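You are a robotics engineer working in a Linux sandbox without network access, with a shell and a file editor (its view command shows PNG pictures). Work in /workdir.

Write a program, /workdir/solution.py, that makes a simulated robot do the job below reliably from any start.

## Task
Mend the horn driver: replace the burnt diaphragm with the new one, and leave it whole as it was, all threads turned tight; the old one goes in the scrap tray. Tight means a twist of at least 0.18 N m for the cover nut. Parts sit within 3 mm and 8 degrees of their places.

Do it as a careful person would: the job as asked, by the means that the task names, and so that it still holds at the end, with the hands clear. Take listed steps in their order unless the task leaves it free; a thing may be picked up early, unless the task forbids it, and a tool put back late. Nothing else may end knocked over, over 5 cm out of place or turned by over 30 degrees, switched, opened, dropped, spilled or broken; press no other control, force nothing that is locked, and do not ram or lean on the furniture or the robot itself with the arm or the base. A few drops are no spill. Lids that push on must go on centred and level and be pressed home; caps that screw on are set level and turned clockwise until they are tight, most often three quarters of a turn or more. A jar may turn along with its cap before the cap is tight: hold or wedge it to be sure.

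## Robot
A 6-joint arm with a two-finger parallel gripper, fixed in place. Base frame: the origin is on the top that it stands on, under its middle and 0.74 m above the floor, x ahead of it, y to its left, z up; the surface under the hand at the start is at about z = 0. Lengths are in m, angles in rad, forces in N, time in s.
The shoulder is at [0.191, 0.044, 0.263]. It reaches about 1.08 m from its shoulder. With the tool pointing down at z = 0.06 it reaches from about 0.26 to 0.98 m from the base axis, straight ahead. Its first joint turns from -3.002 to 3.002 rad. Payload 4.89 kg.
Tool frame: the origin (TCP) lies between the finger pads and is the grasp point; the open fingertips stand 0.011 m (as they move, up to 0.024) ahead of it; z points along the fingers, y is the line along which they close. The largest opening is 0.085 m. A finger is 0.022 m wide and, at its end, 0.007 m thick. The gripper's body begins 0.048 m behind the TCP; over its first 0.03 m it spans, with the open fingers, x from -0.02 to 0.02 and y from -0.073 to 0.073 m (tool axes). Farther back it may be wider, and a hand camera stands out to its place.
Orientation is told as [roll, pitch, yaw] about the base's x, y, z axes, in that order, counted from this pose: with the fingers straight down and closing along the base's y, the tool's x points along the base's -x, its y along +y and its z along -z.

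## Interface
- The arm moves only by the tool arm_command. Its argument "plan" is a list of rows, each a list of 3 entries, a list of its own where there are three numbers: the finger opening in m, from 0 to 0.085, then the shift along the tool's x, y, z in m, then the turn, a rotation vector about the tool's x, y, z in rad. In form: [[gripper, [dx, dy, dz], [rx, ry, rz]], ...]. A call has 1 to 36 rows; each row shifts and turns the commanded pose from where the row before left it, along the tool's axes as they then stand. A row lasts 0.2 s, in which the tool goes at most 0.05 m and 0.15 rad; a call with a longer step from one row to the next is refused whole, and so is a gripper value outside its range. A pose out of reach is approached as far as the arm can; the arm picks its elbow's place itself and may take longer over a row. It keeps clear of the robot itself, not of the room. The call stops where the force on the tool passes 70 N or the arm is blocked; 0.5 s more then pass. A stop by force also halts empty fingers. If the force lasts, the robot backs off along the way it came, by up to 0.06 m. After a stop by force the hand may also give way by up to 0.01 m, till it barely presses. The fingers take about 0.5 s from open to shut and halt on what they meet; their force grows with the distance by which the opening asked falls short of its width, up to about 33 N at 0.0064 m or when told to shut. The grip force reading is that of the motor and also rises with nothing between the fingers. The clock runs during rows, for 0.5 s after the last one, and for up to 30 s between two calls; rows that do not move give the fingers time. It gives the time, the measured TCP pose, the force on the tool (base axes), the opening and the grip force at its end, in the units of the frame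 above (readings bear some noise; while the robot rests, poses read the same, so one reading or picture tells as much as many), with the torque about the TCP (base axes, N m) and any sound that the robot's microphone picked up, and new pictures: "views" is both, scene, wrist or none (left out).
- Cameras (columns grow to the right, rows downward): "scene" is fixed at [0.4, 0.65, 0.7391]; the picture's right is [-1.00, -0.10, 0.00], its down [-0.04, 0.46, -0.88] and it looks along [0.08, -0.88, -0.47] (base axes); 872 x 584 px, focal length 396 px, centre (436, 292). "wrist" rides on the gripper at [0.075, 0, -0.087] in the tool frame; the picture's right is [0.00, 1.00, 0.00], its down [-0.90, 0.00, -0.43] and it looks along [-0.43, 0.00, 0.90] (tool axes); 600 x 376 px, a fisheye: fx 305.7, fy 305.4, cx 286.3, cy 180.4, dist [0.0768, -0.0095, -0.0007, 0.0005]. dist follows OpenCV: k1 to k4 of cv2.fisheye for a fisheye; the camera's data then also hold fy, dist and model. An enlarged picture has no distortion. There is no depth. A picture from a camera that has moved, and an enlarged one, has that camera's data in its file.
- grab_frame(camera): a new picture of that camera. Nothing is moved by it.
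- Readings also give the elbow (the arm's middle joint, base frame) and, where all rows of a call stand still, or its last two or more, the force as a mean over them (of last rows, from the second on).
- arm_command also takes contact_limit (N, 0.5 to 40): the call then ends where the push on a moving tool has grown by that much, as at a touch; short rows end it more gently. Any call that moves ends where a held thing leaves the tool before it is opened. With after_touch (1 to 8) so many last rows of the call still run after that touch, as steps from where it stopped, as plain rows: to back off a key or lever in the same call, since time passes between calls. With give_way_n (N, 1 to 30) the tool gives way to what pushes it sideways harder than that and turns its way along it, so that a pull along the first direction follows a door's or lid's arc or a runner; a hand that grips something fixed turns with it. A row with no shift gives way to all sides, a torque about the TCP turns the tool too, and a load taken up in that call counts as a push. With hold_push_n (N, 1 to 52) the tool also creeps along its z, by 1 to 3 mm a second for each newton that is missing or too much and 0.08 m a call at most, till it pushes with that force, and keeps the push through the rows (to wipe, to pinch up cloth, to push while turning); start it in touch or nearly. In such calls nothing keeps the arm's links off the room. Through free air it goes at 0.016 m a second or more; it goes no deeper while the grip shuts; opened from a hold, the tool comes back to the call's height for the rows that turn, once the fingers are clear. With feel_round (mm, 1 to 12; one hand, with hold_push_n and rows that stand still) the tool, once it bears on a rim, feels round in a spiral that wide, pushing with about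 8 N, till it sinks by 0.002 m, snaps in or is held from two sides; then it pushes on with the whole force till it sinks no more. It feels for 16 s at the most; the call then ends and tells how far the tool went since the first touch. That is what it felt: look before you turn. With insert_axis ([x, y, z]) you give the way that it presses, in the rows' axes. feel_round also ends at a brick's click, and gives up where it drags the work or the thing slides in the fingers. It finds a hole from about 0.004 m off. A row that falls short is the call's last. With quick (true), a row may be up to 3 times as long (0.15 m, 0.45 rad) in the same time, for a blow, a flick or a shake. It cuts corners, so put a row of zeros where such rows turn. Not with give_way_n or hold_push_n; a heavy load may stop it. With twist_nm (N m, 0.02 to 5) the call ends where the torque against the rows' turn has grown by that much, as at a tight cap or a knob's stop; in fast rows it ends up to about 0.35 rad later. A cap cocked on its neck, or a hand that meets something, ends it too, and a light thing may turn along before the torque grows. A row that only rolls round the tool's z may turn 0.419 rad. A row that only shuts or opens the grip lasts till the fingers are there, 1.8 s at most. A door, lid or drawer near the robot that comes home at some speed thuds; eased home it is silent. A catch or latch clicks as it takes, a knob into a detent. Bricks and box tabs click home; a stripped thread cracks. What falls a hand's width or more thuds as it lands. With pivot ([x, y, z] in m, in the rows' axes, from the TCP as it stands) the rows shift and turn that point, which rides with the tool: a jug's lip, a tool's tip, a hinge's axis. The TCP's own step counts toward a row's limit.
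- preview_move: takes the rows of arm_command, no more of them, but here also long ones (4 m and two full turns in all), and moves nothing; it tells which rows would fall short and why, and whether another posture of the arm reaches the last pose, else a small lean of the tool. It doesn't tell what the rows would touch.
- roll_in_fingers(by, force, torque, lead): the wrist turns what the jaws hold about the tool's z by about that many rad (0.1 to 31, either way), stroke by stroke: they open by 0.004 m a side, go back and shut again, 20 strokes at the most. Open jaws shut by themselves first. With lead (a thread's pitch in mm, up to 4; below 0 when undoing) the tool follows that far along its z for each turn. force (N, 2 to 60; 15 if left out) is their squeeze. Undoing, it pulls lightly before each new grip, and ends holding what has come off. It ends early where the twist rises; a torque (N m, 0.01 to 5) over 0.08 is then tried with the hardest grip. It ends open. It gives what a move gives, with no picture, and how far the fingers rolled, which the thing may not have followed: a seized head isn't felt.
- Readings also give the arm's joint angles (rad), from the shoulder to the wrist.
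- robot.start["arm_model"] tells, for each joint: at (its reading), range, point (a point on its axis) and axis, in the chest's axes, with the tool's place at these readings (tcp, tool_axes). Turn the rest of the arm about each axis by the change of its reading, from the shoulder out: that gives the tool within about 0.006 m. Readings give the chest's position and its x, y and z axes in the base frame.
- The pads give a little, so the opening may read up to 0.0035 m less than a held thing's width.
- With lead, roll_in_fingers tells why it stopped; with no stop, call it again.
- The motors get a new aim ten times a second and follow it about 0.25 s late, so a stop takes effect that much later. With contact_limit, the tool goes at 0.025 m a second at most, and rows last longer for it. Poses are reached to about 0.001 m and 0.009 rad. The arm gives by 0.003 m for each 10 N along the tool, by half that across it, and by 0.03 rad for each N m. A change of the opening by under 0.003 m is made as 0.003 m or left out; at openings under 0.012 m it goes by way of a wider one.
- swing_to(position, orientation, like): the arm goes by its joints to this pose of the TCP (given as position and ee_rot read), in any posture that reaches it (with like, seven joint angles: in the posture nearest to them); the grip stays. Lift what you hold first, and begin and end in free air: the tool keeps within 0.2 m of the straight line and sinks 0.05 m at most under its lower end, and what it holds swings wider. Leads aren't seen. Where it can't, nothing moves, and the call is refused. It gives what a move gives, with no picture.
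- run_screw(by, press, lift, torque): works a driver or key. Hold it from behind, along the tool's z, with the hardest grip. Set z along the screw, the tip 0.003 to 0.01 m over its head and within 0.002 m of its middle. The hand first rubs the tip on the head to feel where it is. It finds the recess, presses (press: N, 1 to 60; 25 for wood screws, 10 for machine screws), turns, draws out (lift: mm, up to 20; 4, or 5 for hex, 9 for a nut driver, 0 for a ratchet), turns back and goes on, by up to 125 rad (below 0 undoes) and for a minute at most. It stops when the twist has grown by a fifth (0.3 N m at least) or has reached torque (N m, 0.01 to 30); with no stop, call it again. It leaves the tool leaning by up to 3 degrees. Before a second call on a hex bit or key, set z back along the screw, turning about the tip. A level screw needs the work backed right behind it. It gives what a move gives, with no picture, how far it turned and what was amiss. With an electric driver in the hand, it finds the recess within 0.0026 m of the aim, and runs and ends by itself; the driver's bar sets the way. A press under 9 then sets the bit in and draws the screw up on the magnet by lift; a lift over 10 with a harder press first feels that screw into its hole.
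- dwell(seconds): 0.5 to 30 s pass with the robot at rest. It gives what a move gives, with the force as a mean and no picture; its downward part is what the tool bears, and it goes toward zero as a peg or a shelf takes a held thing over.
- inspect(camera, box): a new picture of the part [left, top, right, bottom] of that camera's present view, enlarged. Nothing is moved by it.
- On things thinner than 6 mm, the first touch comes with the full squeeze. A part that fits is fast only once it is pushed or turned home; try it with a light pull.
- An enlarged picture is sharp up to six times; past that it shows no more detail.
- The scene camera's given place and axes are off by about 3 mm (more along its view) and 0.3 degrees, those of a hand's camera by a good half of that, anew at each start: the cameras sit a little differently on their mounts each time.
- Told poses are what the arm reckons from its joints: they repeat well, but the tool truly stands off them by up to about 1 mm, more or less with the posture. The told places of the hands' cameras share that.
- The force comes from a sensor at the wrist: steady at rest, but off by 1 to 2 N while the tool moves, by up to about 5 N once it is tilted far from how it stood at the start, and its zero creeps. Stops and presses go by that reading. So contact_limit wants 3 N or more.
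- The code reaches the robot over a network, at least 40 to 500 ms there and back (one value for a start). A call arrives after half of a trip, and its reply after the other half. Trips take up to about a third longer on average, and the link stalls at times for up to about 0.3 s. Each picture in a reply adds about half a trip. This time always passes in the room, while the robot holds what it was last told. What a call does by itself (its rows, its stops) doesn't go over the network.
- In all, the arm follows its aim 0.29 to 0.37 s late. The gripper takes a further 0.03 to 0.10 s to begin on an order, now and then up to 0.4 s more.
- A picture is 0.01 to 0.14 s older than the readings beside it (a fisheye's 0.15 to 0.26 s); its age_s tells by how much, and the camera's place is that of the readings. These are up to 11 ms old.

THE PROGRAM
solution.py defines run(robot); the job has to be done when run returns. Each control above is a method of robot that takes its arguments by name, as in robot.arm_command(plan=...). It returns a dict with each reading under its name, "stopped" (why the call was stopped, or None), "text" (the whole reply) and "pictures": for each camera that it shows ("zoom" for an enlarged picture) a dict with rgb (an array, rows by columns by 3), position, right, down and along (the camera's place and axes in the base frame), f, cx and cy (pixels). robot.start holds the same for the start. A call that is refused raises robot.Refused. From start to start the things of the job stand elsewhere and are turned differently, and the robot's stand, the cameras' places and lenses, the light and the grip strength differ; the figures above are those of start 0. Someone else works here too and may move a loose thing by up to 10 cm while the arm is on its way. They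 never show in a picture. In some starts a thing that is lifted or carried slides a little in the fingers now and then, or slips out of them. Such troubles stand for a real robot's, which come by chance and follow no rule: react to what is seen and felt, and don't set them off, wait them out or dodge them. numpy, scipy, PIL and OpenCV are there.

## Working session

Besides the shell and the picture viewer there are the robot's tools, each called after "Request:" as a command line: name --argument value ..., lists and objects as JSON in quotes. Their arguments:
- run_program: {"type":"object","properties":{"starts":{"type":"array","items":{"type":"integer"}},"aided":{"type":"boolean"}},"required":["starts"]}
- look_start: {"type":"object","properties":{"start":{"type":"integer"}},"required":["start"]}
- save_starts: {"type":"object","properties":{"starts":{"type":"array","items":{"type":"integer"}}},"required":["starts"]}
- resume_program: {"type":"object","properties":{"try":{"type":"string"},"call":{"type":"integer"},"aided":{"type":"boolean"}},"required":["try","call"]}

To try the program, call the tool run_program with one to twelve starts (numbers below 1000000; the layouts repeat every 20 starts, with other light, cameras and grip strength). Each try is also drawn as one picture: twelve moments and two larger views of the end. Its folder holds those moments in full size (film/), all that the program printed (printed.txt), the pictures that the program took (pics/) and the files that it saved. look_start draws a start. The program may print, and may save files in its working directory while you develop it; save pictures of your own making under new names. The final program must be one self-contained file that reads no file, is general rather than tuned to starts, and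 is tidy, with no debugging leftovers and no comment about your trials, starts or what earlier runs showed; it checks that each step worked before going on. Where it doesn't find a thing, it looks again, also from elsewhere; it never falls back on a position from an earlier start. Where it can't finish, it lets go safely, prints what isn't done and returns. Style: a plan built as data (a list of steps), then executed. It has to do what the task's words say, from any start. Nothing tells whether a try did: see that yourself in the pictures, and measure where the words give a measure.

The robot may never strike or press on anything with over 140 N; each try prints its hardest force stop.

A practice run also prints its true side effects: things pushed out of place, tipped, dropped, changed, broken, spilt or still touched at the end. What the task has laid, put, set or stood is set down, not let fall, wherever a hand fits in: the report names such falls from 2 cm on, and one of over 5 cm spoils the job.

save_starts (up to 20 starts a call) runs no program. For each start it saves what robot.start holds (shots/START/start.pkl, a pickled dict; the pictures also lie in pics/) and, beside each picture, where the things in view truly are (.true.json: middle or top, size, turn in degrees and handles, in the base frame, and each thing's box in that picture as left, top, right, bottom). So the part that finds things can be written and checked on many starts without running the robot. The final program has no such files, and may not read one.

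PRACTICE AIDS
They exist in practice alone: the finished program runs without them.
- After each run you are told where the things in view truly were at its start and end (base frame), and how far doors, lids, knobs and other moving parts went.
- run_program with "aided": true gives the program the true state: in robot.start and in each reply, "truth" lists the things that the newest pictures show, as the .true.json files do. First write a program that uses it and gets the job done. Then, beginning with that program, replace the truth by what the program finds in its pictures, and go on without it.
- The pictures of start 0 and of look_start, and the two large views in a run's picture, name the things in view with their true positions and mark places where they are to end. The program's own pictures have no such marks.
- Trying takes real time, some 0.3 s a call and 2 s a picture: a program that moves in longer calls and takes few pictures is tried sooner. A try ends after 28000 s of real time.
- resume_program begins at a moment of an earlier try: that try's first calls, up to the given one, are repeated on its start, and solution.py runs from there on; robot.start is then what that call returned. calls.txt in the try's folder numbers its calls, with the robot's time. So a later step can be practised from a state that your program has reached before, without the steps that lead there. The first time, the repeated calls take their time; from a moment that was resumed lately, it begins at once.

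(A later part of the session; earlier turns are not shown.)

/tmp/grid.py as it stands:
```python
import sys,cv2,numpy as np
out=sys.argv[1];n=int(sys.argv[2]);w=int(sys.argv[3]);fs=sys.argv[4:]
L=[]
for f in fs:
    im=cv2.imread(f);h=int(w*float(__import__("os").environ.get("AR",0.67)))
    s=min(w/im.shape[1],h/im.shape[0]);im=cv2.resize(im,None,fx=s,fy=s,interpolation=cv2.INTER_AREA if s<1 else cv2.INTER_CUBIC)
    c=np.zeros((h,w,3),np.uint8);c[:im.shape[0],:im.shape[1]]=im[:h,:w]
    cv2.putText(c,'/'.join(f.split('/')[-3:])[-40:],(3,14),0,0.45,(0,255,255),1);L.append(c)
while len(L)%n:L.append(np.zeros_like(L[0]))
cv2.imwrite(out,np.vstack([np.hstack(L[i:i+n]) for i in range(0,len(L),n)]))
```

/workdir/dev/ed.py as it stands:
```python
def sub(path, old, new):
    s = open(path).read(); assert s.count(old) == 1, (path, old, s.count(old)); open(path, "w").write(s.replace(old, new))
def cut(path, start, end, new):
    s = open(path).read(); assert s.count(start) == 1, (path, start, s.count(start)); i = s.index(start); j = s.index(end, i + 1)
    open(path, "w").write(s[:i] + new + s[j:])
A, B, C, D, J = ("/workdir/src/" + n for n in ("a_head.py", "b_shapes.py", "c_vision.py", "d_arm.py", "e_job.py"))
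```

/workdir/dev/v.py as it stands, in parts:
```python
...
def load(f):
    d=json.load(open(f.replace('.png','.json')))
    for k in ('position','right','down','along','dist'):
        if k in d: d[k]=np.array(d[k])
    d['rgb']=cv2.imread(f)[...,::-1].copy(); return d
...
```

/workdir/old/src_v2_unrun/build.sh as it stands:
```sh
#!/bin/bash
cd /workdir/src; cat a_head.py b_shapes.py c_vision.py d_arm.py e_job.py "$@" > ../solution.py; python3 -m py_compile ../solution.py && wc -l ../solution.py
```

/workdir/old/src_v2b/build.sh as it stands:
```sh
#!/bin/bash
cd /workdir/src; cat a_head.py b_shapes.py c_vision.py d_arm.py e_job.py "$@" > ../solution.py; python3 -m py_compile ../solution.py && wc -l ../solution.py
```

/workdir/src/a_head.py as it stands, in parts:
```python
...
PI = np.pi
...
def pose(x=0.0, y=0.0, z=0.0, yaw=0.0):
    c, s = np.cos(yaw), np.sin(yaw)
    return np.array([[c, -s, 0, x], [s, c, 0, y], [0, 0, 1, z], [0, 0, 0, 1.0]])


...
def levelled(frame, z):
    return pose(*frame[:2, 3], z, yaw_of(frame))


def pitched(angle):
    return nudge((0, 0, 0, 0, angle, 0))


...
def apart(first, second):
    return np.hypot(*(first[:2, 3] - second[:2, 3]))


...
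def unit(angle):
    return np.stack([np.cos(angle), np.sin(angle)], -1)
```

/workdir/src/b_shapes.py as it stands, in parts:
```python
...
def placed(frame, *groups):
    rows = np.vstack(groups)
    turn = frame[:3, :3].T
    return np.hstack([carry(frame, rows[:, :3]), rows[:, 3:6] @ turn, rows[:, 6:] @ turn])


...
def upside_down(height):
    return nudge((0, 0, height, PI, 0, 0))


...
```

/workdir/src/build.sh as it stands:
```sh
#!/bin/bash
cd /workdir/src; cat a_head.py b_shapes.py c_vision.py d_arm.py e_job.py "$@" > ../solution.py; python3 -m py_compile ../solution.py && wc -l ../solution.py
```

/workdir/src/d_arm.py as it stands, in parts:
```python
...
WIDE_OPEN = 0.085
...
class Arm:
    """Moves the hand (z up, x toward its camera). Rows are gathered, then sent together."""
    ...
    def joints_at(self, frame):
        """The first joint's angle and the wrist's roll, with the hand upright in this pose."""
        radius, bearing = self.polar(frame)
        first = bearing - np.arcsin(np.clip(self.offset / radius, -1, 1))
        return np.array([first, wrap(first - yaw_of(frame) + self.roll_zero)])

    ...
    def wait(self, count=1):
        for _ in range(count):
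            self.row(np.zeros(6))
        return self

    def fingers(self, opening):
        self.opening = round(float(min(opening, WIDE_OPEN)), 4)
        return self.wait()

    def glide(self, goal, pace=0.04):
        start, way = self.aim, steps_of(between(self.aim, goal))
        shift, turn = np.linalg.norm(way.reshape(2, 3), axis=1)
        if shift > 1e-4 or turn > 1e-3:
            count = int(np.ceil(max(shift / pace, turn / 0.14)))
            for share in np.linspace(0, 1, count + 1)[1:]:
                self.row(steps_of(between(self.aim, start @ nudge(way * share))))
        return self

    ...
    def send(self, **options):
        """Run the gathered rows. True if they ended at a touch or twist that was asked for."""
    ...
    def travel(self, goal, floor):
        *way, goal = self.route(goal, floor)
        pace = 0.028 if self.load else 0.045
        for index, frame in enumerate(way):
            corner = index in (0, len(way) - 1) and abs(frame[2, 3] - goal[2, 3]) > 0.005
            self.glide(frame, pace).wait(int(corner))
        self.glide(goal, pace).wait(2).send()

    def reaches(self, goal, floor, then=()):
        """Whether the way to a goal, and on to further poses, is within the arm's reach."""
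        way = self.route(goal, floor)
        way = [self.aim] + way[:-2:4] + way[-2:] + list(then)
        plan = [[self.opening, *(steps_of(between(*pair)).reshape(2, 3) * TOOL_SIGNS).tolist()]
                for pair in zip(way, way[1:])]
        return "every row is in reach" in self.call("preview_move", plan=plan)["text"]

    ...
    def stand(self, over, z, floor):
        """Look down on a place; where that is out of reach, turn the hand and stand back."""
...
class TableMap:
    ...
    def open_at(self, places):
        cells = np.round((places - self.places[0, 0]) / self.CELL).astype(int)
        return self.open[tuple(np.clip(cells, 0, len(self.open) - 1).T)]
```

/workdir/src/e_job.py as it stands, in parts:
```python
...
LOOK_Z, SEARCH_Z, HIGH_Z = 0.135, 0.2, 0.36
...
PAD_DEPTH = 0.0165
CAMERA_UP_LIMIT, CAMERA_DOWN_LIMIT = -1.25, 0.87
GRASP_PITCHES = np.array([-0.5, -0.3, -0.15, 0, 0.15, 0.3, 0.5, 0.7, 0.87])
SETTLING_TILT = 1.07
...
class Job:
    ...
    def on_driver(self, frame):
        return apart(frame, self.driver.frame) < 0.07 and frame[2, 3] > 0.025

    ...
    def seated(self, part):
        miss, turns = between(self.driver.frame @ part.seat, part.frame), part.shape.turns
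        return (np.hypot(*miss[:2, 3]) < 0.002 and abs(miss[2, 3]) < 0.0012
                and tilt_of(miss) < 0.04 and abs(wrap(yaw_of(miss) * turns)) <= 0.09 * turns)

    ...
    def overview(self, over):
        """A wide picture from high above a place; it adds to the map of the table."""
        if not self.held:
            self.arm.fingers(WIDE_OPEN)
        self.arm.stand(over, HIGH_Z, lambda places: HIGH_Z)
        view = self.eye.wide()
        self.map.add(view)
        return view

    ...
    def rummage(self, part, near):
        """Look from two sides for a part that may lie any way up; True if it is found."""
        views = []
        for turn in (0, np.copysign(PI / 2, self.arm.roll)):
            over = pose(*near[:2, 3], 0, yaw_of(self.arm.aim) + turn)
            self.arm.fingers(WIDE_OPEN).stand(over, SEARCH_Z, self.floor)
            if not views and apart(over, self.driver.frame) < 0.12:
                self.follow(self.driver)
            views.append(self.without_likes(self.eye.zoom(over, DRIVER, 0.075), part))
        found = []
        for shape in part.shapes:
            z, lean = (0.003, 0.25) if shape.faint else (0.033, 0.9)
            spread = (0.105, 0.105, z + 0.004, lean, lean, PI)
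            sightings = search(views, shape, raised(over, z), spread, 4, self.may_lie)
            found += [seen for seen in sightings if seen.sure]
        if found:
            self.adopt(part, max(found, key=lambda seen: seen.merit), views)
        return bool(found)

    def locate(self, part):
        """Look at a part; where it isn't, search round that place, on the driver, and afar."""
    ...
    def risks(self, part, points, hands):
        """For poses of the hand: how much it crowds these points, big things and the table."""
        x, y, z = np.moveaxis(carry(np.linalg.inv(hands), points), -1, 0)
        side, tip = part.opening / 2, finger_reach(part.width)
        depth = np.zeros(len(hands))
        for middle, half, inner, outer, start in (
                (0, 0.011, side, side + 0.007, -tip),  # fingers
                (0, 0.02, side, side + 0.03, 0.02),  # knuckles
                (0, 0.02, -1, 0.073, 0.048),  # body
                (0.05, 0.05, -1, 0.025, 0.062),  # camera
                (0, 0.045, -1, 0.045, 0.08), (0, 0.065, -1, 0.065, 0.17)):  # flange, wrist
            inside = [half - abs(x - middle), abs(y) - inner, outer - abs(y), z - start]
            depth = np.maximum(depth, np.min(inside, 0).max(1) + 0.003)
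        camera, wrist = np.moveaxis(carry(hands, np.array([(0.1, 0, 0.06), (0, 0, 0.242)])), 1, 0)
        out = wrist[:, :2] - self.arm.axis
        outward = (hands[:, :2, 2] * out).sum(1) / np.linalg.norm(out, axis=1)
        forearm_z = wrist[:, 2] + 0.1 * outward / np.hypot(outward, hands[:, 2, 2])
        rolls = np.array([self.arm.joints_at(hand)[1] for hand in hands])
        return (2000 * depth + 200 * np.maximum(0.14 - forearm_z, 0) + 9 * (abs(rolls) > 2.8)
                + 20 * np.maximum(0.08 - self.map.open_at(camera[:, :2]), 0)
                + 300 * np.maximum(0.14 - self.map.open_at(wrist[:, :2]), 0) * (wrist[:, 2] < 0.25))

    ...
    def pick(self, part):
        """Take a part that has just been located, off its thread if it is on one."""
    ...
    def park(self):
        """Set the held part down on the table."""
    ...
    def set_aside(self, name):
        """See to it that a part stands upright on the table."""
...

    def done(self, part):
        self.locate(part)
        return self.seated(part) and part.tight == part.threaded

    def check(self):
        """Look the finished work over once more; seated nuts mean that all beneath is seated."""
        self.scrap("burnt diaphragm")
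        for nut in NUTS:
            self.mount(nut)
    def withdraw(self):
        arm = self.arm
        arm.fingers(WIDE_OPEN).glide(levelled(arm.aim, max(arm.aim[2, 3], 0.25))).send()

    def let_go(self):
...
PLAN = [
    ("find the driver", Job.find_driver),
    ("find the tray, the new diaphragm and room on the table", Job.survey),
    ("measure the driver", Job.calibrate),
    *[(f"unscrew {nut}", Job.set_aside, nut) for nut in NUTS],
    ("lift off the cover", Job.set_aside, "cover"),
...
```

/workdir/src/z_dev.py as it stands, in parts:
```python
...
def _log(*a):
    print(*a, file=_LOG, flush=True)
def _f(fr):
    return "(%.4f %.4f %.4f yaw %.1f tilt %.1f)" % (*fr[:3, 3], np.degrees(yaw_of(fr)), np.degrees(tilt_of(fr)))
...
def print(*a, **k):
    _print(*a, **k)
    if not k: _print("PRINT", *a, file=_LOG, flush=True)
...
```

View /tmp/a.png

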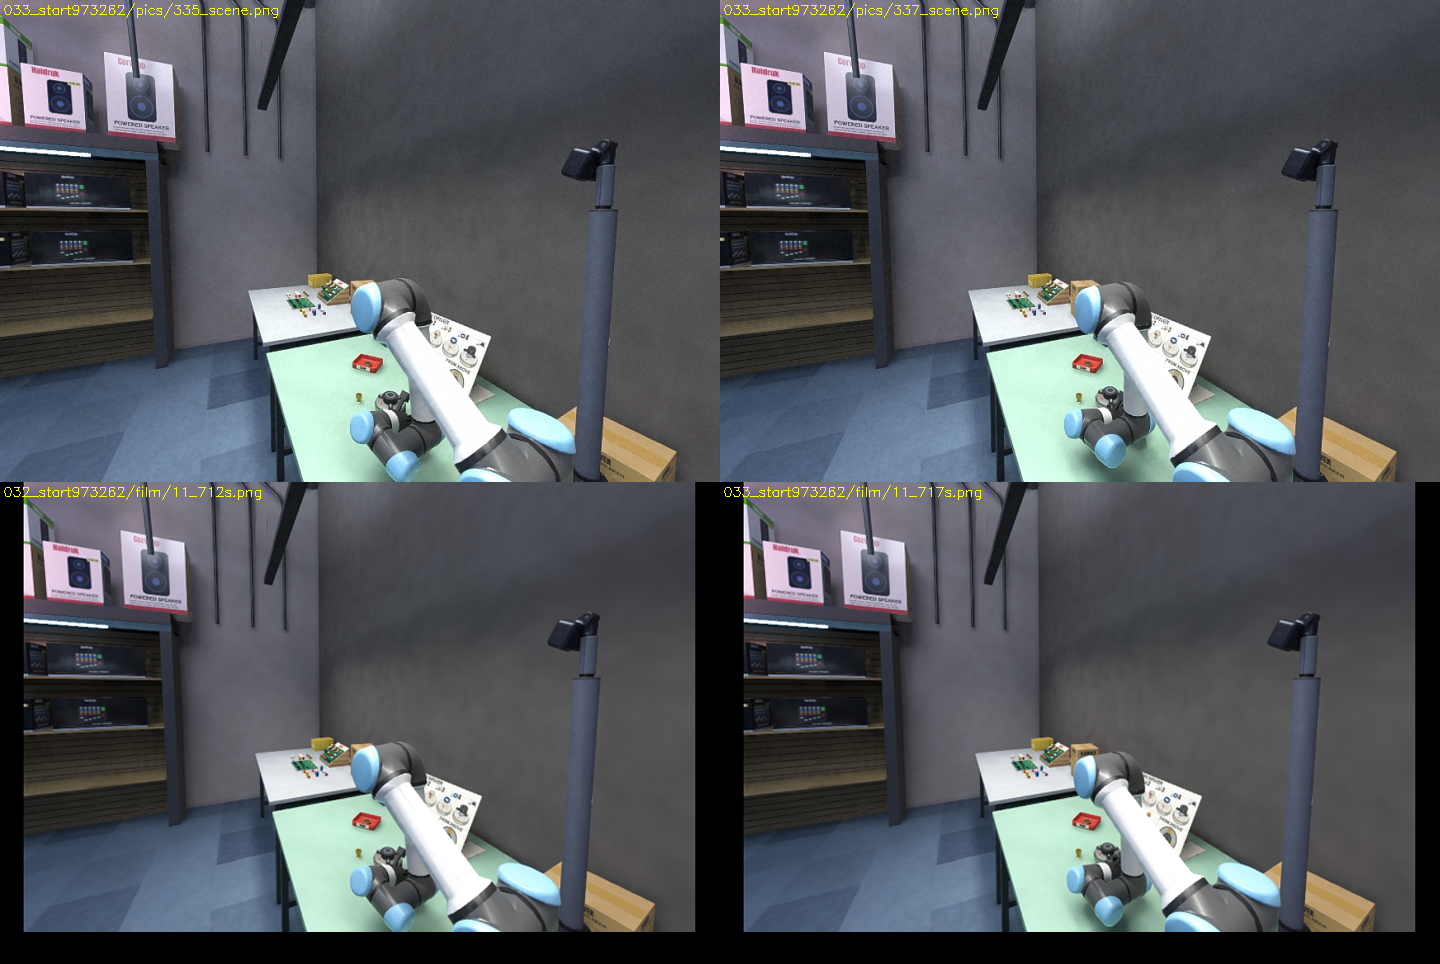

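```bash
cd /workdir && L=runs/031_start973262/log.txt; for r in 680,691 762,773 812,824; do sed -n ${r}p $L | grep -v inspect | sed 's/stops so far: 3, the hardest at 226 N//' | cut -c1-200; echo ..; done; sed -n 998,1149p $L | grep -E "^[A-Z]|->|track" | cut -c1-170 | head -70
```

```text
   -> (0.5406 -0.2694 0.0455 yaw -65.2 tilt 0.0)
   388 arm_ 4  t 956.1 [0.5403, -0.269, 0.063] [0.0, -0.005, 2.007] F [0.09, 0.02, -0.25] Tz 0.02 gap 0.0364 q6 -2.765 
   389 arm_ 2  t 957.4 [0.5407, -0.2702, 0.0629] [0.0, -0.005, 2.007] F [-0.2, 0.5, -0.1] Tz 0.02 gap 0.0364 q6 -2.766 
   390 arm_ 2  t 958.7 [0.5403, -0.269, 0.063] [0.002, 0.004, 1.998] F [-0.3, 0.0, 0.0] Tz 0.02 gap 0.0364 q6 -2.754 
   391 arm_ 2  t 960.0 [0.5402, -0.2691, 0.0629] [-0.005, 0.003, 2.005] F [-0.4, 0.3, -0.4] Tz 0.0 gap 0.0364 q6 -2.763 
   392 arm_ 5 {'contact_limit': 6} t 962.0 [0.5407, -0.2695, 0.0457] [-0.005, 0.003, 2.005] F [-0.3, 0.3, 0.1] Tz 0.0 gap 0.0364 q6 -2.763 
   393 arm_ 3  t 963.7 [0.5407, -0.2695, 0.0458] [-0.005, 0.003, 2.005] F [-0.16, 0.24, 0.27] Tz 0.0 gap 0.0256 q6 -2.763 
   394 arm_ 7 {'contact_limit': 10} t 966.0 [0.5406, -0.2695, 0.0695] [-0.005, 0.003, 2.005] F [-0.5, 0.5, -1.5] Tz 0.01 gap 0.0256 q6 -2.763 
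LOWER driver  0.0087
   395 arm_ 36  t 971.3 [0.5027, -0.3408, 0.1174] [0.003, 0.0, -0.618] F [-0.2, 0.7, -0.4] Tz 0.01 gap 0.0144 q6 -0.281  | stopped in row 23: the held thing left the tool; the commanded pose is now th
   396 dwel 0 {'seconds': 0.5} t 972.5 [0.5027, -0.3408, 0.1174] [0.002, 0.0, -0.618] F [-0.42, 0.43, -0.46] Tz 0.03 gap 0.0144 q6 -0.281 
PRINT screw nut 2 on tight: the part left the fingers
..
   -> True (0.5600 -0.3204 0.0000 yaw 113.8 tilt 0.0)
PICK nut 2
GRASP nut 2
   -> (0.5600 -0.3204 0.0455 yaw 113.8 tilt 0.0)
   439 arm_ 4  t 1066.0 [0.5602, -0.3202, 0.0628] [-0.003, 0.0, -1.157] F [0.15, 0.05, -0.57] Tz 0.02 gap 0.0364 q6 0.361 
   440 arm_ 5 {'contact_limit': 6} t 1067.9 [0.5603, -0.3204, 0.0458] [-0.003, 0.0, -1.157] F [-0.2, 0.1, 0.3] Tz 0.01 gap 0.0364 q6 0.361 
   441 arm_ 3  t 1069.6 [0.5603, -0.3204, 0.0458] [-0.001, 0.0, -1.157] F [-0.09, 0.3, 0.32] Tz 0.02 gap 0.0259 q6 0.361 
   442 arm_ 7 {'contact_limit': 10} t 1071.9 [0.5602, -0.3205, 0.0689] [-0.003, -0.002, -1.157] F [-0.3, 0.8, -1.7] Tz -0.01 gap 0.0259 q6 0.361 
LOWER driver  0.0087
   443 arm_ 16  t 1074.5 [0.5011, -0.367, 0.1178] [0.004, 0.002, -1.964] F [-0.1, 0.6, -0.9] Tz 0.0 gap 0.0144 q6 1.031  | stopped in row 9: the held thing left the tool; the commanded pose is now the
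   444 dwel 0 {'seconds': 0.5} t 1075.7 [0.501, -0.3671, 0.1178] [0.004, 0.0, -1.962] F [-0.02, 0.72, -0.61] Tz 0.01 gap 0.0144 q6 1.031 
PRINT screw nut 2 on tight: the part left the fingers
..
GRASP nut 2
   -> (0.5656 -0.3560 0.0302 yaw 151.2 tilt 28.7)
   468 arm_ 12  t 1130.6 [0.5755, -0.3623, 0.0528] [-0.005, 0.501, -0.504] F [0.75, 0.1, -2.87] Tz 0.02 gap 0.0356 q6 -0.239 
   469 arm_ 2  t 1131.9 [0.5766, -0.3616, 0.0532] [-0.004, 0.499, -0.504] F [0.5, -0.1, -2.8] Tz 0.02 gap 0.0356 q6 -0.237 
   470 arm_ 7 {'contact_limit': 6} t 1134.2 [0.5653, -0.3561, 0.0304] [-0.004, 0.501, -0.504] F [0.3, 0.0, -2.8] Tz 0.01 gap 0.0356 q6 -0.243 
   471 arm_ 3  t 1135.9 [0.5655, -0.3563, 0.0308] [0.002, 0.506, -0.503] F [0.93, -0.2, -2.42] Tz 0.02 gap 0.0252 q6 -0.244 
   472 arm_ 7 {'contact_limit': 10} t 1138.2 [0.5654, -0.3563, 0.054] [0.002, 0.506, -0.503] F [0.6, 0.5, -4.3] Tz 0.07 gap 0.0252 q6 -0.244 
FREE_SPOT nut 2
   -> (0.5200 -0.3000 0.0020 yaw 0.9 tilt 13.2)
LOWER   0.025
   474 arm_ 24  t 1141.9 [0.5317, -0.3083, 0.0803] [0.006, -0.003, -1.281] F [-0.4, 0.0, -0.4] Tz 0.01 gap 0.0137 q6 0.461  | stopped in row 12: the held thing left the tool; the commanded pose is now
   475 dwel 0 {'seconds': 0.5} t 1143.1 [0.5317, -0.3083, 0.0803] [0.006, -0.002, -1.281] F [-0.29, 0.15, -0.21] Tz 0.01 gap 0.0137 q6 0.461 
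PRINT screw nut 2 on tight: the part left the fingers
..
VISIT scrap tray
       track scrap tray (0.6558 -0.6716 0.0000 yaw -5.6 tilt 0.0) e0.95 b1.00 a0.91 TRUE [0.656, -0.672] foot 0.0 yaw 85.0 tilt 0
LOCATE burnt diaphragm
MEASURE burnt diaphragm
GRASP burnt diaphragm
   -> (0.6562 -0.6719 0.0280 yaw 44.9 tilt 0.0)
       track burnt diaphragm (0.6563 -0.6719 0.0042 yaw 44.8 tilt 0.4) e0.92 b0.95 a1.00 TRUE [0.656, -0.672] foot 0.004 yaw 45.0 tilt 0
   -> True (0.6563 -0.6720 0.0040 yaw 44.9 tilt 0.0)
LOCATE nut 1
MEASURE nut 1
VISIT driver
       track driver magnet (0.4808 -0.4263 0.0000 yaw 44.9 tilt 0.0) e0.77 b0.90 a0.83 TRUE [0.481, -0.426] foot 0.0 yaw 45.0 tilt 0
       track cover nut (0.4512 -0.4558 0.0450 yaw 44.9 tilt 0.3) e0.76 b1.00 a1.00 TRUE [0.451, -0.456] foot 0.045 yaw -128.0 tilt 0
   -> True (0.4510 -0.4559 0.0447 yaw 44.9 tilt 0.0)
LOCATE nut 2
MEASURE nut 2
VISIT driver
       track driver magnet (0.4808 -0.4263 0.0000 yaw 44.8 tilt 0.0) e0.77 b0.90 a0.84 TRUE [0.481, -0.426] foot 0.0 yaw 45.0 tilt 0
       track cover nut (0.4702 -0.3857 0.0453 yaw 44.8 tilt 0.3) e0.95 b1.00 a1.00 TRUE [0.47, -0.386] foot 0.045 yaw -110.0 tilt 0
   -> True (0.4700 -0.3857 0.0447 yaw 44.8 tilt 0.0)
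LOCATE nut 3
MEASURE nut 3
VISIT driver
       track driver magnet (0.4808 -0.4263 0.0000 yaw 44.8 tilt 0.0) e0.77 b0.90 a0.84 TRUE [0.481, -0.426] foot 0.0 yaw 45.0 tilt 0
       track cover nut (0.5223 -0.4367 0.0453 yaw 44.8 tilt 0.4) e0.95 b1.00 a1.00 TRUE [0.521, -0.437] foot 0.045 yaw -129.0 tilt 0
   -> True (0.5213 -0.4373 0.0434 yaw 44.8 tilt 0.0)
LOCATE nut 3
MEASURE nut 3
VISIT driver
       track driver magnet (0.4810 -0.4263 0.0000 yaw 44.9 tilt 0.0) e0.77 b0.90 a0.79 TRUE [0.481, -0.426] foot 0.0 yaw 45.0 tilt 0
       track cover nut (0.5215 -0.4370 0.0453 yaw 44.9 tilt 0.5) e0.96 b1.00 a1.00 TRUE [0.521, -0.437] foot 0.045 yaw -129.0 tilt 0
   -> True (0.5215 -0.4372 0.0449 yaw 44.9 tilt 0.0)
PICK nut 3
GRASP nut 3
   -> (0.5215 -0.4372 0.0904 yaw 44.9 tilt 0.0)
UNSCREW nut 3
FREE_SPOT nut 3
   -> (0.6100 -0.4600 0.0000 yaw -95.1 tilt 0.0)
LOWER   0.012
LINE_UP 
       track cover nut (0.6104 -0.4604 0.0121 yaw -95.1 tilt 0.4) e0.93 b1.00 a1.00 TRUE [0.61, -0.46] foot 0.012 yaw 70.0 tilt 0
RELEASE
LOCATE nut 3
MEASURE nut 3
GRASP nut 3
   -> (0.6104 -0.4606 0.0458 yaw -95.1 tilt 0.3)
       track cover nut (0.6109 -0.4603 0.0002 yaw -95.1 tilt 0.2) e0.97 b1.00 a1.00 TRUE [0.611, -0.46] foot 0.0 yaw 70.0 tilt 0
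   -> True (0.6108 -0.4602 0.0000 yaw -95.1 tilt 0.0)
VISIT driver
       track driver magnet (0.4807 -0.4261 0.0000 yaw 44.9 tilt 0.0) e0.84 b0.95 a0.83 TRUE [0.481, -0.426] foot 0.0 yaw 45.0 tilt 0
LOCATE nut 3
MEASURE nut 3
GRASP nut 3
   -> (0.6108 -0.4602 0.0455 yaw -95.1 tilt 0.0)
       track cover nut (0.6110 -0.4605 0.0004 yaw -95.1 tilt 0.3) e0.97 b1.00 a1.00 TRUE [0.611, -0.46] foot 0.0 yaw 70.0 tilt 0
   -> True (0.6109 -0.4603 0.0000 yaw -95.1 tilt 0.0)
PICK nut 3
GRASP nut 3
   -> (0.6109 -0.4603 0.0455 yaw -95.1 tilt 0.0)
LOWER driver  0.0087
       track driver magnet (0.4813 -0.4261 0.0000 yaw 45.3 tilt 0.0) e0.72 b0.67 a0.67 TRUE [0.481, -0.426] foot 0.0 yaw 45.0 tilt 0
LINE_UP 
       track cover nut (0.5221 -0.4367 0.0587 yaw 45.3 tilt 0.5) e0.89 b1.00 a1.00 TRUE [0.522, -0.437] foot 0.058 yaw -150.0 tilt 0
SCREW_DOWN nut 3
LOCATE nut 3
MEASURE nut 3
VISIT driver
       track driver magnet (0.4810 -0.4261 0.0000 yaw 45.3 tilt 0.0) e0.78 b0.90 a0.80 TRUE [0.481, -0.426] foot 0.0 yaw 45.0 tilt 0
       track cover nut (0.5217 -0.4365 0.0451 yaw 45.3 tilt 0.3) e0.96 b1.00 a1.00 TRUE [0.522, -0.437] foot 0.045 yaw -175.0 tilt 0
   -> True (0.5216 -0.4367 0.0448 yaw 45.3 tilt 0.0)
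```

```bash
cd /workdir && cat src/h_inject.py src/h_some.py src/h_flip.py | cut -c1-220
```

```text
import random as _random, json as _json
_JOB = [None]
_init = Job.__init__
def _init2(self, robot):
    _init(self, robot); _JOB[0] = self
Job.__init__ = _init2
def _inject(spy, decide):
    """decide(part name) -> True to drop the part somewhere in this carry"""
    real = spy.r
    rng = _random.Random(int(abs(sum(spy.start["position"])) * 1e4) + int(spy.start["pictures"]["scene"]["rgb"][::7, ::7].sum()) % 9973)
    class R:
        start, Refused = real.start, real.Refused
        def __getattr__(s, name):
            if name != "arm_command": return getattr(real, name)
            def cmd(plan, **k):
                job = _JOB[0]
                way = np.hypot(*np.sum([r[1] for r in plan], 0)[:2])
                if job and job.held and way > 0.05 and len(k) == 1 and decide(job.held.name, rng):
                    n = rng.randrange(0, max(len(plan) - 6, 1))
                    _log("INJECT drop", job.held.name, "row", n, "of", len(plan))
                    wide = min(job.held.width + 0.02, 0.085)
                    plan = plan[:n] + [[wide, *r[1:]] for r in plan[n:n + 4]] + [[wide, [0, 0, 0], [0, 0, 0]]] * 2 + [[plan[0][0], [0, 0, 0], [0, 0, 0]]] * 3
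                    r = dict(real.arm_command(plan=plan[:36], **k)); r["stopped"] = "the held thing left the tool"
                    return r
                return real.arm_command(plan=plan, **k)
            return cmd
    spy.r = R()
def DEV_HOOK(spy):
    count = {}
    def decide(name, rng):
        if sum(count.values()) < 4 and count.get(name, 0) < 2 and rng.random() < (0.15 if name.startswith("nut") else 0.35):
            count[name] = count.get(name, 0) + 1
            return True
    _inject(spy, decide)
def _flip(job, name):
    part = job.parts[name]
    job.locate(part)
    real = part.frame
    part.frame = real @ upside_down(part.shape.height)
    gz = part.grip_z
    part.grip_z = PAD_DEPTH + part.shape.height - (gz - PAD_DEPTH)
    edges = part.shape.edges
    part.shape.edges = placed(upside_down(part.shape.height), edges)
    try:
        _log("INJECT flip", name)
        job.pick(part); job.park()
    finally:
        part.grip_z, part.shape.edges = gz, edges
    part.lost = True
def DEV_HOOK(spy):
    i = [t[0] for t in PLAN].index("lift off the clamp ring")
    extra = []
    for name in ("cover", "nut 1", "new diaphragm", "cover"):
        extra += [("flip " + name, _flip, name), ("right " + name, Job.set_aside, name)]
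    PLAN[i:-1] = extra
ATTEMPTS = 2
```

```bash
cd /workdir && python3 - <<'EOF'
import sys; sys.path.insert(0,'dev')
from ed import *
cut(J, '''        out = wrist[:, :2] - self.arm.axis
''', '''        rolls = np.array(''', '''        first = np.array([self.arm.joints_at(pose(*place))[0] for place in wrist])
        outward, sideways = ((hands[:, :2, 2] * unit(first + turn)).sum(1) for turn in (0, PI / 2))
        forearm_z = wrist[:, 2] + 0.1 * outward / np.hypot(outward, hands[:, 2, 2])
''')
sub(J, '''                + 20 * np.maximum(0.08 - self.map''', '''                + 400 * np.maximum(abs(sideways) - SIDEWAYS_LIMIT, 0)
                + 20 * np.maximum(0.08 - self.map''')
sub(J, '''        """For poses of the hand: how much it crowds these points, big things and the table."""''',
'''        """For poses of the hand: how much it crowds these points, big things, table and arm."""''')
sub(J, '''GRASP_PITCHES =''', '''SIDEWAYS_LIMIT = 0.6  # leaning further out of the arm's plane folds the hand against the wrist
GRASP_PITCHES =''')
sub(J, '''            self.arm.fingers(WIDE_OPEN).stand(over, SEARCH_Z, self.floor)
''', '''            self.arm.stand(over, SEARCH_Z, self.floor)
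            self.arm.open_wide()
''')
sub(J, '''        if not self.held:
            self.arm.fingers(WIDE_OPEN)
        self.arm.stand(over, HIGH_Z, lambda places: HIGH_Z)
''', '''        self.arm.stand(over, HIGH_Z, lambda places: HIGH_Z)
        if not self.held:
            self.arm.open_wide()
''')
sub(J, '''        arm.fingers(WIDE_OPEN).glide(levelled(arm.aim, max(arm.aim[2, 3], 0.25))).send()
''', '''        arm.glide(levelled(arm.aim, max(arm.aim[2, 3], 0.25))).send()
        arm.open_wide()
''')
sub(D, '''    def glide(self, goal, pace=0.04):''', '''    def open_wide(self):
        if self.opening < WIDE_OPEN:
            self.fingers(WIDE_OPEN).send()

    def glide(self, goal, pace=0.04):''')
sub(J, '''    def done(self, part):
        self.locate(part)
        return self.seated(part) and part.tight == part.threaded
''', '''    def done(self, part):
        """Whether a part is in its place, by two looks where the first leaves a doubt."""
        for _ in range(2):
            self.locate(part)
            if self.seated(part) or not self.on_driver(part.frame):
                break
        return self.seated(part) and part.tight == part.threaded
''')
EOF
cat > src/h_nuts.py <<'EOF'
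import random as _random
_RNG, _Q5 = _random.Random(1), [9, -9]
def _drop(job, name):
    part = job.parts[name]
    job.set_aside(name); job.pick(part)
    for _ in range(200):
        spot = job.driver.frame @ pose(*_RNG.uniform(0.03, 0.17) * unit(_RNG.uniform(0, 7)), 0, _RNG.uniform(0, 7))
        goal = levelled(spot, 0.125 if apart(spot, job.driver.frame) < 0.12 else 0.085)
        if job.map.open_at(goal[None, :2, 3])[0] > 0.1 and job.arm.reaches(goal, job.floor): break
    job.arm.travel(goal, job.floor)
    _log("INJECT drop", name, _f(goal))
    part.frame, part.lost = levelled(goal, 0), True
    job.held = job.arm.load = None
    job.arm.glide(job.arm.aim @ pitched(_RNG.uniform(-0.4, 0.4))).wait(2).fingers(0.085).wait(3).send()
    job.arm.glide(levelled(job.arm.aim, 0.15)).send()
def _flip(job, name):
    part = job.parts[name]
    job.locate(part)
    part.frame = part.frame @ upside_down(part.shape.height)
    gz, edges = part.grip_z, part.shape.edges
    part.grip_z = PAD_DEPTH + part.shape.height - (gz - PAD_DEPTH)
    part.shape.edges = placed(upside_down(part.shape.height), edges)
    try:
        _log("INJECT flip", name)
        job.pick(part); job.park()
    finally:
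        part.grip_z, part.shape.edges = gz, edges
    part.lost = True
_note = Arm.note
def _note2(self, reading):
    _note(self, reading)
    q = reading["joint angles"][5]
    _Q5[:] = min(_Q5[0], q), max(_Q5[1], q)
    if abs(q - PI / 2) > 0.5: _log("      Q5", reading["joint angles"])
Arm.note = _note2
def _say(job): print("q5 range", _Q5)
def DEV_HOOK(spy):
    _RNG.seed(int(abs(sum(spy.start["position"])) * 1e4))
    extra = []
    for act in (_drop, _drop, _flip, _drop, _drop, _drop, _drop):
        extra += [("upset", act, "nut 1"), ("right", Job.set_aside, "nut 1")]
    PLAN[4:-1] = extra + [("say", _say)]
ATTEMPTS = 3
EOF
src/build.sh z_dev.py h_nuts.py; cat src/[a-e]_*.py | awk 'length>100'
```

```text
1586 ../solution.py
```

Request:
run_program --starts '[973262,1000,1001,1006,1010,1013,1016,1019]' --aided true

```text
start 973262: the program ran to its end; ended at 1053 s after 439 calls; force stops 0; side effects: none; picture: runs/034_start973262/film.png
truly, at the start (base frame, m): new diaphragm middle [0.559, -0.481, 0.009], turned -5.0 degrees; driver cover middle [0.46, -0.389, 0.052], turned 135.0 degrees; cover nut middle [0.437, -0.412, 0.06], turned 135.0 degrees; cover nut middle [0.507, -0.393, 0.06], turned 135.0 degrees; cover nut middle [0.456, -0.341, 0.06], turned 135.0 degrees; scrap top [0.656, -0.672, 0.004], turned 175.0 degrees; driver leaflet middle [0.293, -0.697, 0.133], turned 139.0 degrees; stock carton middle [-0.184, -0.297, 0.07], turned 140.0 degrees
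truly, at the end (base frame, m): new diaphragm middle [0.559, -0.481, 0.009], turned -5.0 degrees; driver cover middle [0.459, -0.389, 0.052], turned 135.0 degrees; cover nut middle [0.517, -0.323, 0.013], turned 139.0 degrees; cover nut middle [0.507, -0.393, 0.06], turned 135.0 degrees; cover nut middle [0.456, -0.341, 0.06], turned 135.0 degrees; scrap top [0.656, -0.672, 0.004], turned 175.0 degrees; driver magnet middle [0.466, -0.382, 0.028], turned 135.0 degrees; scrap tray middle [0.656, -0.672, 0.015], turned 175.0 degrees
right: the part left the fingers
right: the fingers met something on the way to the nut 1
right: the fingers met something on the way to the nut 1
Not done: right; say.

start 1000: the program ran to its end; ended at 841 s after 394 calls; force stops 0; side effects: none; picture: runs/034_start1000/film.png
truly, at the start (base frame, m): new diaphragm middle [0.446, -0.188, 0.009], turned -1.0 degrees; driver cover middle [0.389, -0.46, 0.052], turned 135.0 degrees; cover nut middle [0.366, -0.482, 0.06], turned 135.0 degrees; cover nut middle [0.437, -0.463, 0.06], turned 135.0 degrees; cover nut middle [0.385, -0.412, 0.06], turned 135.0 degrees; scrap top [0.62, -0.598, 0.004], turned 171.0 degrees; driver leaflet middle [0.201, -0.703, 0.133], turned 148.0 degrees; stock carton middle [-0.255, -0.368, 0.07], turned 140.0 degrees
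truly, at the end (base frame, m): new diaphragm middle [0.446, -0.188, 0.009], turned -1.0 degrees; driver cover middle [0.389, -0.459, 0.052], turned 135.0 degrees; cover nut middle [0.5, -0.372, 0.016], turned 125.0 degrees; cover nut middle [0.436, -0.464, 0.06], turned 135.0 degrees; cover nut middle [0.385, -0.412, 0.06], turned 135.0 degrees; scrap top [0.62, -0.598, 0.004], turned 171.0 degrees; driver magnet middle [0.396, -0.452, 0.028], turned 135.0 degrees; scrap tray middle [0.62, -0.598, 0.015], turned 171.0 degrees
right: the part left the fingers
q5 range [0.941, 2.239]
The driver is mended and the burnt diaphragm is in the scrap tray.

start 1001: the program ran to its end; ended at 1013 s after 480 calls; force stops 0; side effects: none; picture: runs/034_start1001/film.png
truly, at the start (base frame, m): new diaphragm middle [0.594, -0.266, 0.009], turned 87.0 degrees; driver cover middle [0.6, -0.15, 0.052], turned 180.0 degrees; cover nut middle [0.6, -0.182, 0.06], turned 180.0 degrees; cover nut middle [0.636, -0.119, 0.06], turned 180.0 degrees; cover nut middle [0.564, -0.119, 0.06], turned 180.0 degrees; scrap top [0.929, -0.178, 0.004], turned 153.0 degrees; driver magnet middle [0.6, -0.14, 0.028], turned 180.0 degrees
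truly, at the end (base frame, m): new diaphragm middle [0.594, -0.266, 0.009], turned 87.0 degrees; driver cover middle [0.6, -0.15, 0.052], turned 180.0 degrees; cover nut middle [0.58, 0.0, 0.016], turned 131.0 degrees; cover nut middle [0.636, -0.12, 0.06], turned 180.0 degrees; cover nut middle [0.564, -0.119, 0.06], turned 180.0 degrees; scrap top [0.929, -0.178, 0.004], turned 153.0 degrees; driver magnet middle [0.6, -0.14, 0.028], turned 180.0 degrees
upset: the part left the fingers
right: the part left the fingers
q5 range [1.072, 1.963]
The driver is mended and the burnt diaphragm is in the scrap tray.

start 1006: the program ran to its end; ended at 610 s after 281 calls; force stops 0; side effects: none; picture: runs/034_start1006/film.png
truly, at the start (base frame, m): new diaphragm middle [0.091, -0.754, 0.009], turned 158.0 degrees; driver cover middle [0.25, -0.5, 0.052], turned -90.0 degrees; cover nut middle [0.282, -0.5, 0.06], turned -90.0 degrees; cover nut middle [0.219, -0.464, 0.06], turned -90.0 degrees; cover nut middle [0.219, -0.536, 0.06], turned -90.0 degrees; scrap top [0.188, -0.26, 0.004], turned -68.0 degrees
truly, at the end (base frame, m): new diaphragm middle [0.091, -0.754, 0.009], turned 158.0 degrees; driver cover middle [0.25, -0.5, 0.052], turned -90.0 degrees; cover nut middle [0.321, -0.477, 0.012], turned -23.0 degrees; cover nut middle [0.219, -0.464, 0.06], turned -90.0 degrees; cover nut middle [0.219, -0.536, 0.06], turned -90.0 degrees; scrap top [0.188, -0.26, 0.004], turned -68.0 degrees; driver magnet middle [0.24, -0.5, 0.028], turned -90.0 degrees; driver leaflet middle [0.542, -0.608, 0.133], turned -78.0 degrees; scrap tray middle [0.188, -0.26, 0.015], turned -68.0 degrees
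right: the fingers met something on the way to the nut 1
right: the fingers met something on the way to the nut 1
right: the fingers met something on the way to the nut 1
Not done: right; upset; right; upset; right; say.

start 1010: the program ran to its end; ended at 400 s after 177 calls; force stops 0; side effects: none; picture: runs/034_start1010/film.png
truly, at the start (base frame, m): new diaphragm middle [0.222, -0.576, 0.009], turned 73.0 degrees; driver cover middle [0.25, -0.45, 0.052], turned -90.0 degrees; cover nut middle [0.282, -0.45, 0.06], turned -90.0 degrees; cover nut middle [0.219, -0.414, 0.06], turned -90.0 degrees; cover nut middle [0.219, -0.486, 0.06], turned -90.0 degrees; scrap top [0.305, -0.26, 0.004], turned -70.0 degrees; driver magnet middle [0.24, -0.45, 0.028], turned -90.0 degrees; driver leaflet middle [0.582, -0.39, 0.133], turned -84.0 degrees; scrap tray middle [0.305, -0.26, 0.015], turned -70.0 degrees
truly, at the end (base frame, m): 
right: the fingers met something on the way to the nut 1
right: the fingers met something on the way to the nut 1
right: the fingers met something on the way to the nut 1
Not done: right; upset; right; upset; right; upset; right; upset; right; upset; right; say.

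start 1013: the program ran to its end; ended at 869 s after 380 calls; force stops 0; side effects: none; picture: runs/034_start1013/film.png
truly, at the start (base frame, m): new diaphragm middle [0.333, -0.301, 0.009], turned 27.0 degrees; driver cover middle [0.495, -0.141, 0.052], turned -45.0 degrees; cover nut middle [0.518, -0.119, 0.06], turned -45.0 degrees; cover nut middle [0.447, -0.138, 0.06], turned -45.0 degrees; cover nut middle [0.499, -0.189, 0.06], turned -45.0 degrees; scrap top [0.318, 0.114, 0.004], turned -8.0 degrees; driver leaflet middle [0.64, 0.167, 0.133], turned -58.0 degrees; scrap tray middle [0.318, 0.114, 0.015], turned -8.0 degrees; driver magnet middle [0.488, -0.148, 0.028], turned -45.0 degrees; parts bin middle [0.354, 0.509, 0.063], turned -41.0 degrees
truly, at the end (base frame, m): new diaphragm middle [0.333, -0.301, 0.009], turned 27.0 degrees; driver cover middle [0.495, -0.141, 0.052], turned -45.0 degrees; cover nut middle [0.4, -0.251, 0.016], turned 83.0 degrees; cover nut middle [0.447, -0.137, 0.06], turned -44.0 degrees; cover nut middle [0.499, -0.188, 0.06], turned -44.0 degrees; scrap top [0.318, 0.114, 0.004], turned -8.0 degrees; driver magnet middle [0.488, -0.148, 0.028], turned -45.0 degrees; scrap tray middle [0.318, 0.114, 0.015], turned -8.0 degrees
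right: the fingers met something on the way to the nut 1
q5 range [0.976, 2.189]
The driver is mended and the burnt diaphragm is in the scrap tray.

start 1016: the program ran to its end; ended at 798 s after 386 calls; force stops 0; side effects: none; picture: runs/034_start1016/film.png
truly, at the start (base frame, m): new diaphragm middle [0.247, 0.578, 0.009], turned -69.0 degrees; driver cover middle [0.15, 0.6, 0.052], turned -90.0 degrees; cover nut middle [0.182, 0.6, 0.06], turned -90.0 degrees; cover nut middle [0.119, 0.636, 0.06], turned -90.0 degrees; cover nut middle [0.119, 0.564, 0.06], turned -90.0 degrees; scrap top [0.106, 0.826, 0.004], turned -125.0 degrees; driver leaflet middle [0.402, 0.503, 0.133], turned -90.0 degrees; driver magnet middle [0.14, 0.6, 0.028], turned -90.0 degrees
truly, at the end (base frame, m): new diaphragm middle [0.247, 0.578, 0.009], turned -69.0 degrees; driver cover middle [0.15, 0.6, 0.052], turned -90.0 degrees; cover nut middle [0.001, 0.681, 0.016], turned -25.0 degrees; cover nut middle [0.119, 0.636, 0.06], turned -90.0 degrees; cover nut middle [0.119, 0.564, 0.06], turned -90.0 degrees; scrap top [0.106, 0.826, 0.004], turned -125.0 degrees; driver magnet middle [0.14, 0.6, 0.028], turned -90.0 degrees; scrap tray middle [0.106, 0.826, 0.015], turned -125.0 degrees
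right: the fingers met something on the way to the nut 1
q5 range [0.929, 2.112]
The driver is mended and the burnt diaphragm is in the scrap tray.

start 1019: the program ran to its end; ended at 1203 s after 481 calls; force stops 0; side effects: none; picture: runs/034_start1019/film.png
truly, at the start (base frame, m): new diaphragm middle [0.129, -0.314, 0.009], turned -108.0 degrees; driver cover middle [0.25, -0.45, 0.052], turned -90.0 degrees; cover nut middle [0.282, -0.45, 0.06], turned -90.0 degrees; cover nut middle [0.219, -0.414, 0.06], turned -90.0 degrees; cover nut middle [0.219, -0.486, 0.06], turned -90.0 degrees; scrap top [0.263, -0.225, 0.004], turned -118.0 degrees
truly, at the end (base frame, m): new diaphragm middle [0.129, -0.314, 0.009], turned -108.0 degrees; driver cover middle [0.25, -0.45, 0.052], turned -90.0 degrees; cover nut middle [0.12, -0.509, 0.016], turned -11.0 degrees; cover nut middle [0.219, -0.414, 0.06], turned -90.0 degrees; cover nut middle [0.22, -0.486, 0.06], turned -90.0 degrees; scrap top [0.267, -0.219, 0.004], turned -121.0 degrees; driver magnet middle [0.24, -0.45, 0.028], turned -90.0 degrees; scrap tray middle [0.267, -0.219, 0.015], turned -121.0 degrees; driver leaflet middle [0.497, -0.485, 0.133], turned -99.0 degrees
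upset: a pose is out of reach
right: the part left the fingers
right: the part left the fingers
q5 range [1.023, 1.946]
The driver is mended and the burnt diaphragm is in the scrap tray.
```

```bash
cd /workdir && for s in 973262 1006 1010 1013 1016; do L=runs/034_start$s/log.txt; echo "== $s"; for n in $(grep -n "fingers met" $L | cut -d: -f1 | head -2); do sed -n "$((n-16)),$((n-1))p" $L | grep -E "\-> |contact_limit|search.*b(0\.[7-9]|1)" | cut -c1-175; echo .; done; done
```

```text
== 973262
       search cover nut (0.5274 -0.3116 0.0122 yaw 135.7 tilt 89.3) e0.70 b1.00 a1.00 TRUE [0.517, -0.323] foot -0.006 yaw 49.0 tilt 90
       search cover nut (0.5126 -0.3316 0.0264 yaw 139.5 tilt 150.0) e0.31 b0.81 a0.96 TRUE [0.517, -0.323] foot -0.006 yaw 49.0 tilt 90
   -> True (0.5274 -0.3116 0.0122 yaw -40.2 tilt 89.3)
   -> (0.5103 -0.3319 0.0288 yaw 49.8 tilt 8.6)
   421 arm_ 8 {'contact_limit': 6} t 1016.0 [0.512, -0.3298, 0.0518] [-0.003, -0.15, -2.272] F [-0.2, 0.7, 0.2] Tz 0.03 gap 0.0364 q6 1.466 stopped in row 4: the force on the 
.
       search cover nut (0.4981 -0.3089 0.0021 yaw 139.1 tilt 51.3) e0.29 b0.99 a0.70 TRUE [0.517, -0.323] foot -0.006 yaw 49.0 tilt 90
       search cover nut (0.5269 -0.3113 0.0113 yaw -49.1 tilt 91.4) e0.65 b1.00 a1.00 TRUE [0.517, -0.323] foot -0.006 yaw 49.0 tilt 90
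       search cover nut (0.5143 -0.3325 0.0245 yaw 145.7 tilt 146.7) e0.34 b0.83 a1.00 TRUE [0.517, -0.323] foot -0.006 yaw 49.0 tilt 90
   -> True (0.5269 -0.3113 0.0113 yaw -41.6 tilt 91.4)
   -> (0.5093 -0.3311 0.0272 yaw 48.4 tilt 8.6)
   436 arm_ 8 {'contact_limit': 6} t 1047.3 [0.5116, -0.3281, 0.0505] [-0.002, -0.141, -2.29] F [1.7, 1.1, -4.9] Tz 0.1 gap 0.0356 q6 1.48 stopped in row 4: the force on the t
.
== 1006
       search cover nut (0.3286 -0.4636 0.0087 yaw 67.9 tilt 80.8) e0.68 b1.00 a1.00 TRUE [0.321, -0.477] foot -0.009 yaw -113.0 tilt 79
       search cover nut (0.3193 -0.4875 0.0186 yaw 32.9 tilt 148.8) e0.31 b0.78 a0.98 TRUE [0.321, -0.477] foot -0.009 yaw -113.0 tilt 79
   -> True (0.3286 -0.4636 0.0087 yaw 152.6 tilt 80.8)
   -> (0.3161 -0.4838 0.0291 yaw -121.9 tilt 17.2)
   251 arm_ 8 {'contact_limit': 6} t 549.8 [0.3208, -0.4768, 0.052] [0.002, 0.298, 1.017] F [1.3, 0.3, -0.4] Tz -0.04 gap 0.036 q6 -2.253 stopped in row 4: the force on the to
.
       search cover nut (0.3285 -0.4644 0.0090 yaw 95.3 tilt 78.7) e0.68 b1.00 a1.00 TRUE [0.321, -0.477] foot -0.009 yaw -113.0 tilt 79
   -> True (0.3285 -0.4644 0.0090 yaw 151.6 tilt 78.7)
   -> (0.3153 -0.4839 0.0305 yaw -124.1 tilt 17.2)
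   263 arm_ 7 {'contact_limit': 6} t 576.1 [0.32, -0.4773, 0.0544] [-0.002, 0.297, 0.974] F [1.0, 0.2, -1.1] Tz -0.04 gap 0.036 q6 -2.208 stopped in row 3: the force on the to
.
== 1010
       search cover nut (0.2823 -0.3379 0.0009 yaw 103.8 tilt 11.4) e0.60 b0.86 a1.00 
       search cover nut (0.2924 -0.3437 0.0312 yaw 154.4 tilt 159.8) e0.52 b1.00 a0.66 
       search cover nut (0.2869 -0.3410 0.0329 yaw 104.6 tilt 177.8) e0.88 b1.00 a1.00 
   -> True (0.2869 -0.3410 0.0329 yaw 104.6 tilt 177.8)
   -> (0.2822 -0.3403 0.0302 yaw 165.2 tilt 17.3)
   144 arm_ 9 {'contact_limit': 6} t 333.5 [0.2752, -0.3374, 0.0564] [-0.038, -0.293, -0.26] F [-0.9, 0.3, 0.8] Tz -0.01 gap 0.0355 q6 -1.237 stopped in row 4: the force on th
.
       search cover nut (0.2887 -0.3303 0.0015 yaw 74.8 tilt 20.9) e0.59 b0.89 a1.00 
       search cover nut (0.2913 -0.3282 0.0296 yaw -111.9 tilt 141.5) e0.45 b1.00 a0.73 
       search cover nut (0.2869 -0.3410 0.0329 yaw 75.1 tilt 177.6) e0.88 b1.00 a1.00 
   -> True (0.2869 -0.3410 0.0329 yaw 104.6 tilt 177.6)
   -> (0.2819 -0.3402 0.0302 yaw 165.3 tilt 17.3)
   159 arm_ 9 {'contact_limit': 6} t 364.8 [0.2746, -0.3373, 0.0564] [-0.042, -0.3, -0.263] F [-1.2, -1.4, 1.2] Tz 0.02 gap 0.0364 q6 -1.237 stopped in row 4: the force on the
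.
== 1013
       search cover nut (0.4296 -0.2102 -0.0032 yaw -160.9 tilt 56.9) e0.34 b0.98 a0.73 TRUE [0.441, -0.234] foot -0.003 yaw 15.0 tilt 90
       search cover nut (0.4252 -0.2371 0.0125 yaw 96.2 tilt 91.7) e0.64 b1.00 a1.00 TRUE [0.441, -0.234] foot -0.003 yaw 15.0 tilt 90
   -> True (0.4252 -0.2371 0.0125 yaw 103.0 tilt 91.7)
   -> (0.4558 -0.2300 0.0280 yaw 13.0 tilt 8.6)
   131 arm_ 7 {'contact_limit': 6} t 300.7 [0.4563, -0.2298, 0.031] [-0.005, -0.15, -2.906] F [0.0, -1.5, -0.5] Tz -0.03 gap 0.0359 q6 2.157 stopped in row 7: the force on the
.
== 1016
       search cover nut (0.2985 0.4930 0.0087 yaw 112.8 tilt 80.7) e0.71 b1.00 a1.00 TRUE [0.291, 0.479] foot -0.009 yaw -105.0 tilt 79
   -> True (0.2985 0.4930 0.0087 yaw -25.6 tilt 80.7)
   -> (0.2842 0.4627 0.0291 yaw -115.4 tilt 17.2)
   281 arm_ 7 {'contact_limit': 6} t 586.4 [0.2838, 0.4619, 0.0333] [-0.004, -0.305, 1.126] F [-0.7, -0.6, -1.0] Tz -0.03 gap 0.036 q6 -0.302 stopped in row 7: the force on th
.
```

```bash
cd /workdir && python3 - <<'EOF'
import json,glob
seen=set()
for f in sorted(glob.glob('shots/*/pics/*.true.json')):
    d=json.load(open(f))
    for t in (d if isinstance(d,list) else d.get('things',[])):
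        if t['name'] in('driver magnet','scrap tray','cover nut') and t['name'] not in seen:
            seen.add(t['name']); print(t)
EOF
ls runs/034_start1006/pics | tail -6 | head -2; ls runs/034_start1010/pics | tail -4 | head -2
AR=0.63 python3 /tmp/grid.py /tmp/a.png 2 600 $(ls runs/034_start1006/pics/*zoom.png | tail -2) $(ls runs/034_start1010/pics/*zoom.png | tail -2)
```

```text
{'name': 'cover nut', 'centre': [0.366, -0.482, 0.06], 'size': [0.026, 0.026, 0.031], 'yaw': 135.0, 'tilt': 0, 'foot_top_z': [0.045, 0.076], 'box': [476, 309, 484, 320]}
{'name': 'driver magnet', 'centre': [0.396, -0.453, 0.028], 'size': [0.12, 0.12, 0.055], 'yaw': 135.0, 'tilt': 0, 'foot_top_z': [0.0, 0.055], 'box': [452, 316, 489, 344]}
{'name': 'scrap tray', 'centre': [0.305, -0.26, 0.015], 'size': [0.13, 0.11, 0.03], 'yaw': -70.0, 'tilt': 0, 'foot_top_z': [0.0, 0.03], 'box': [219, 335, 311, 398]}
309_zoom.json
309_zoom.png
199_zoom.json
199_zoom.png
```

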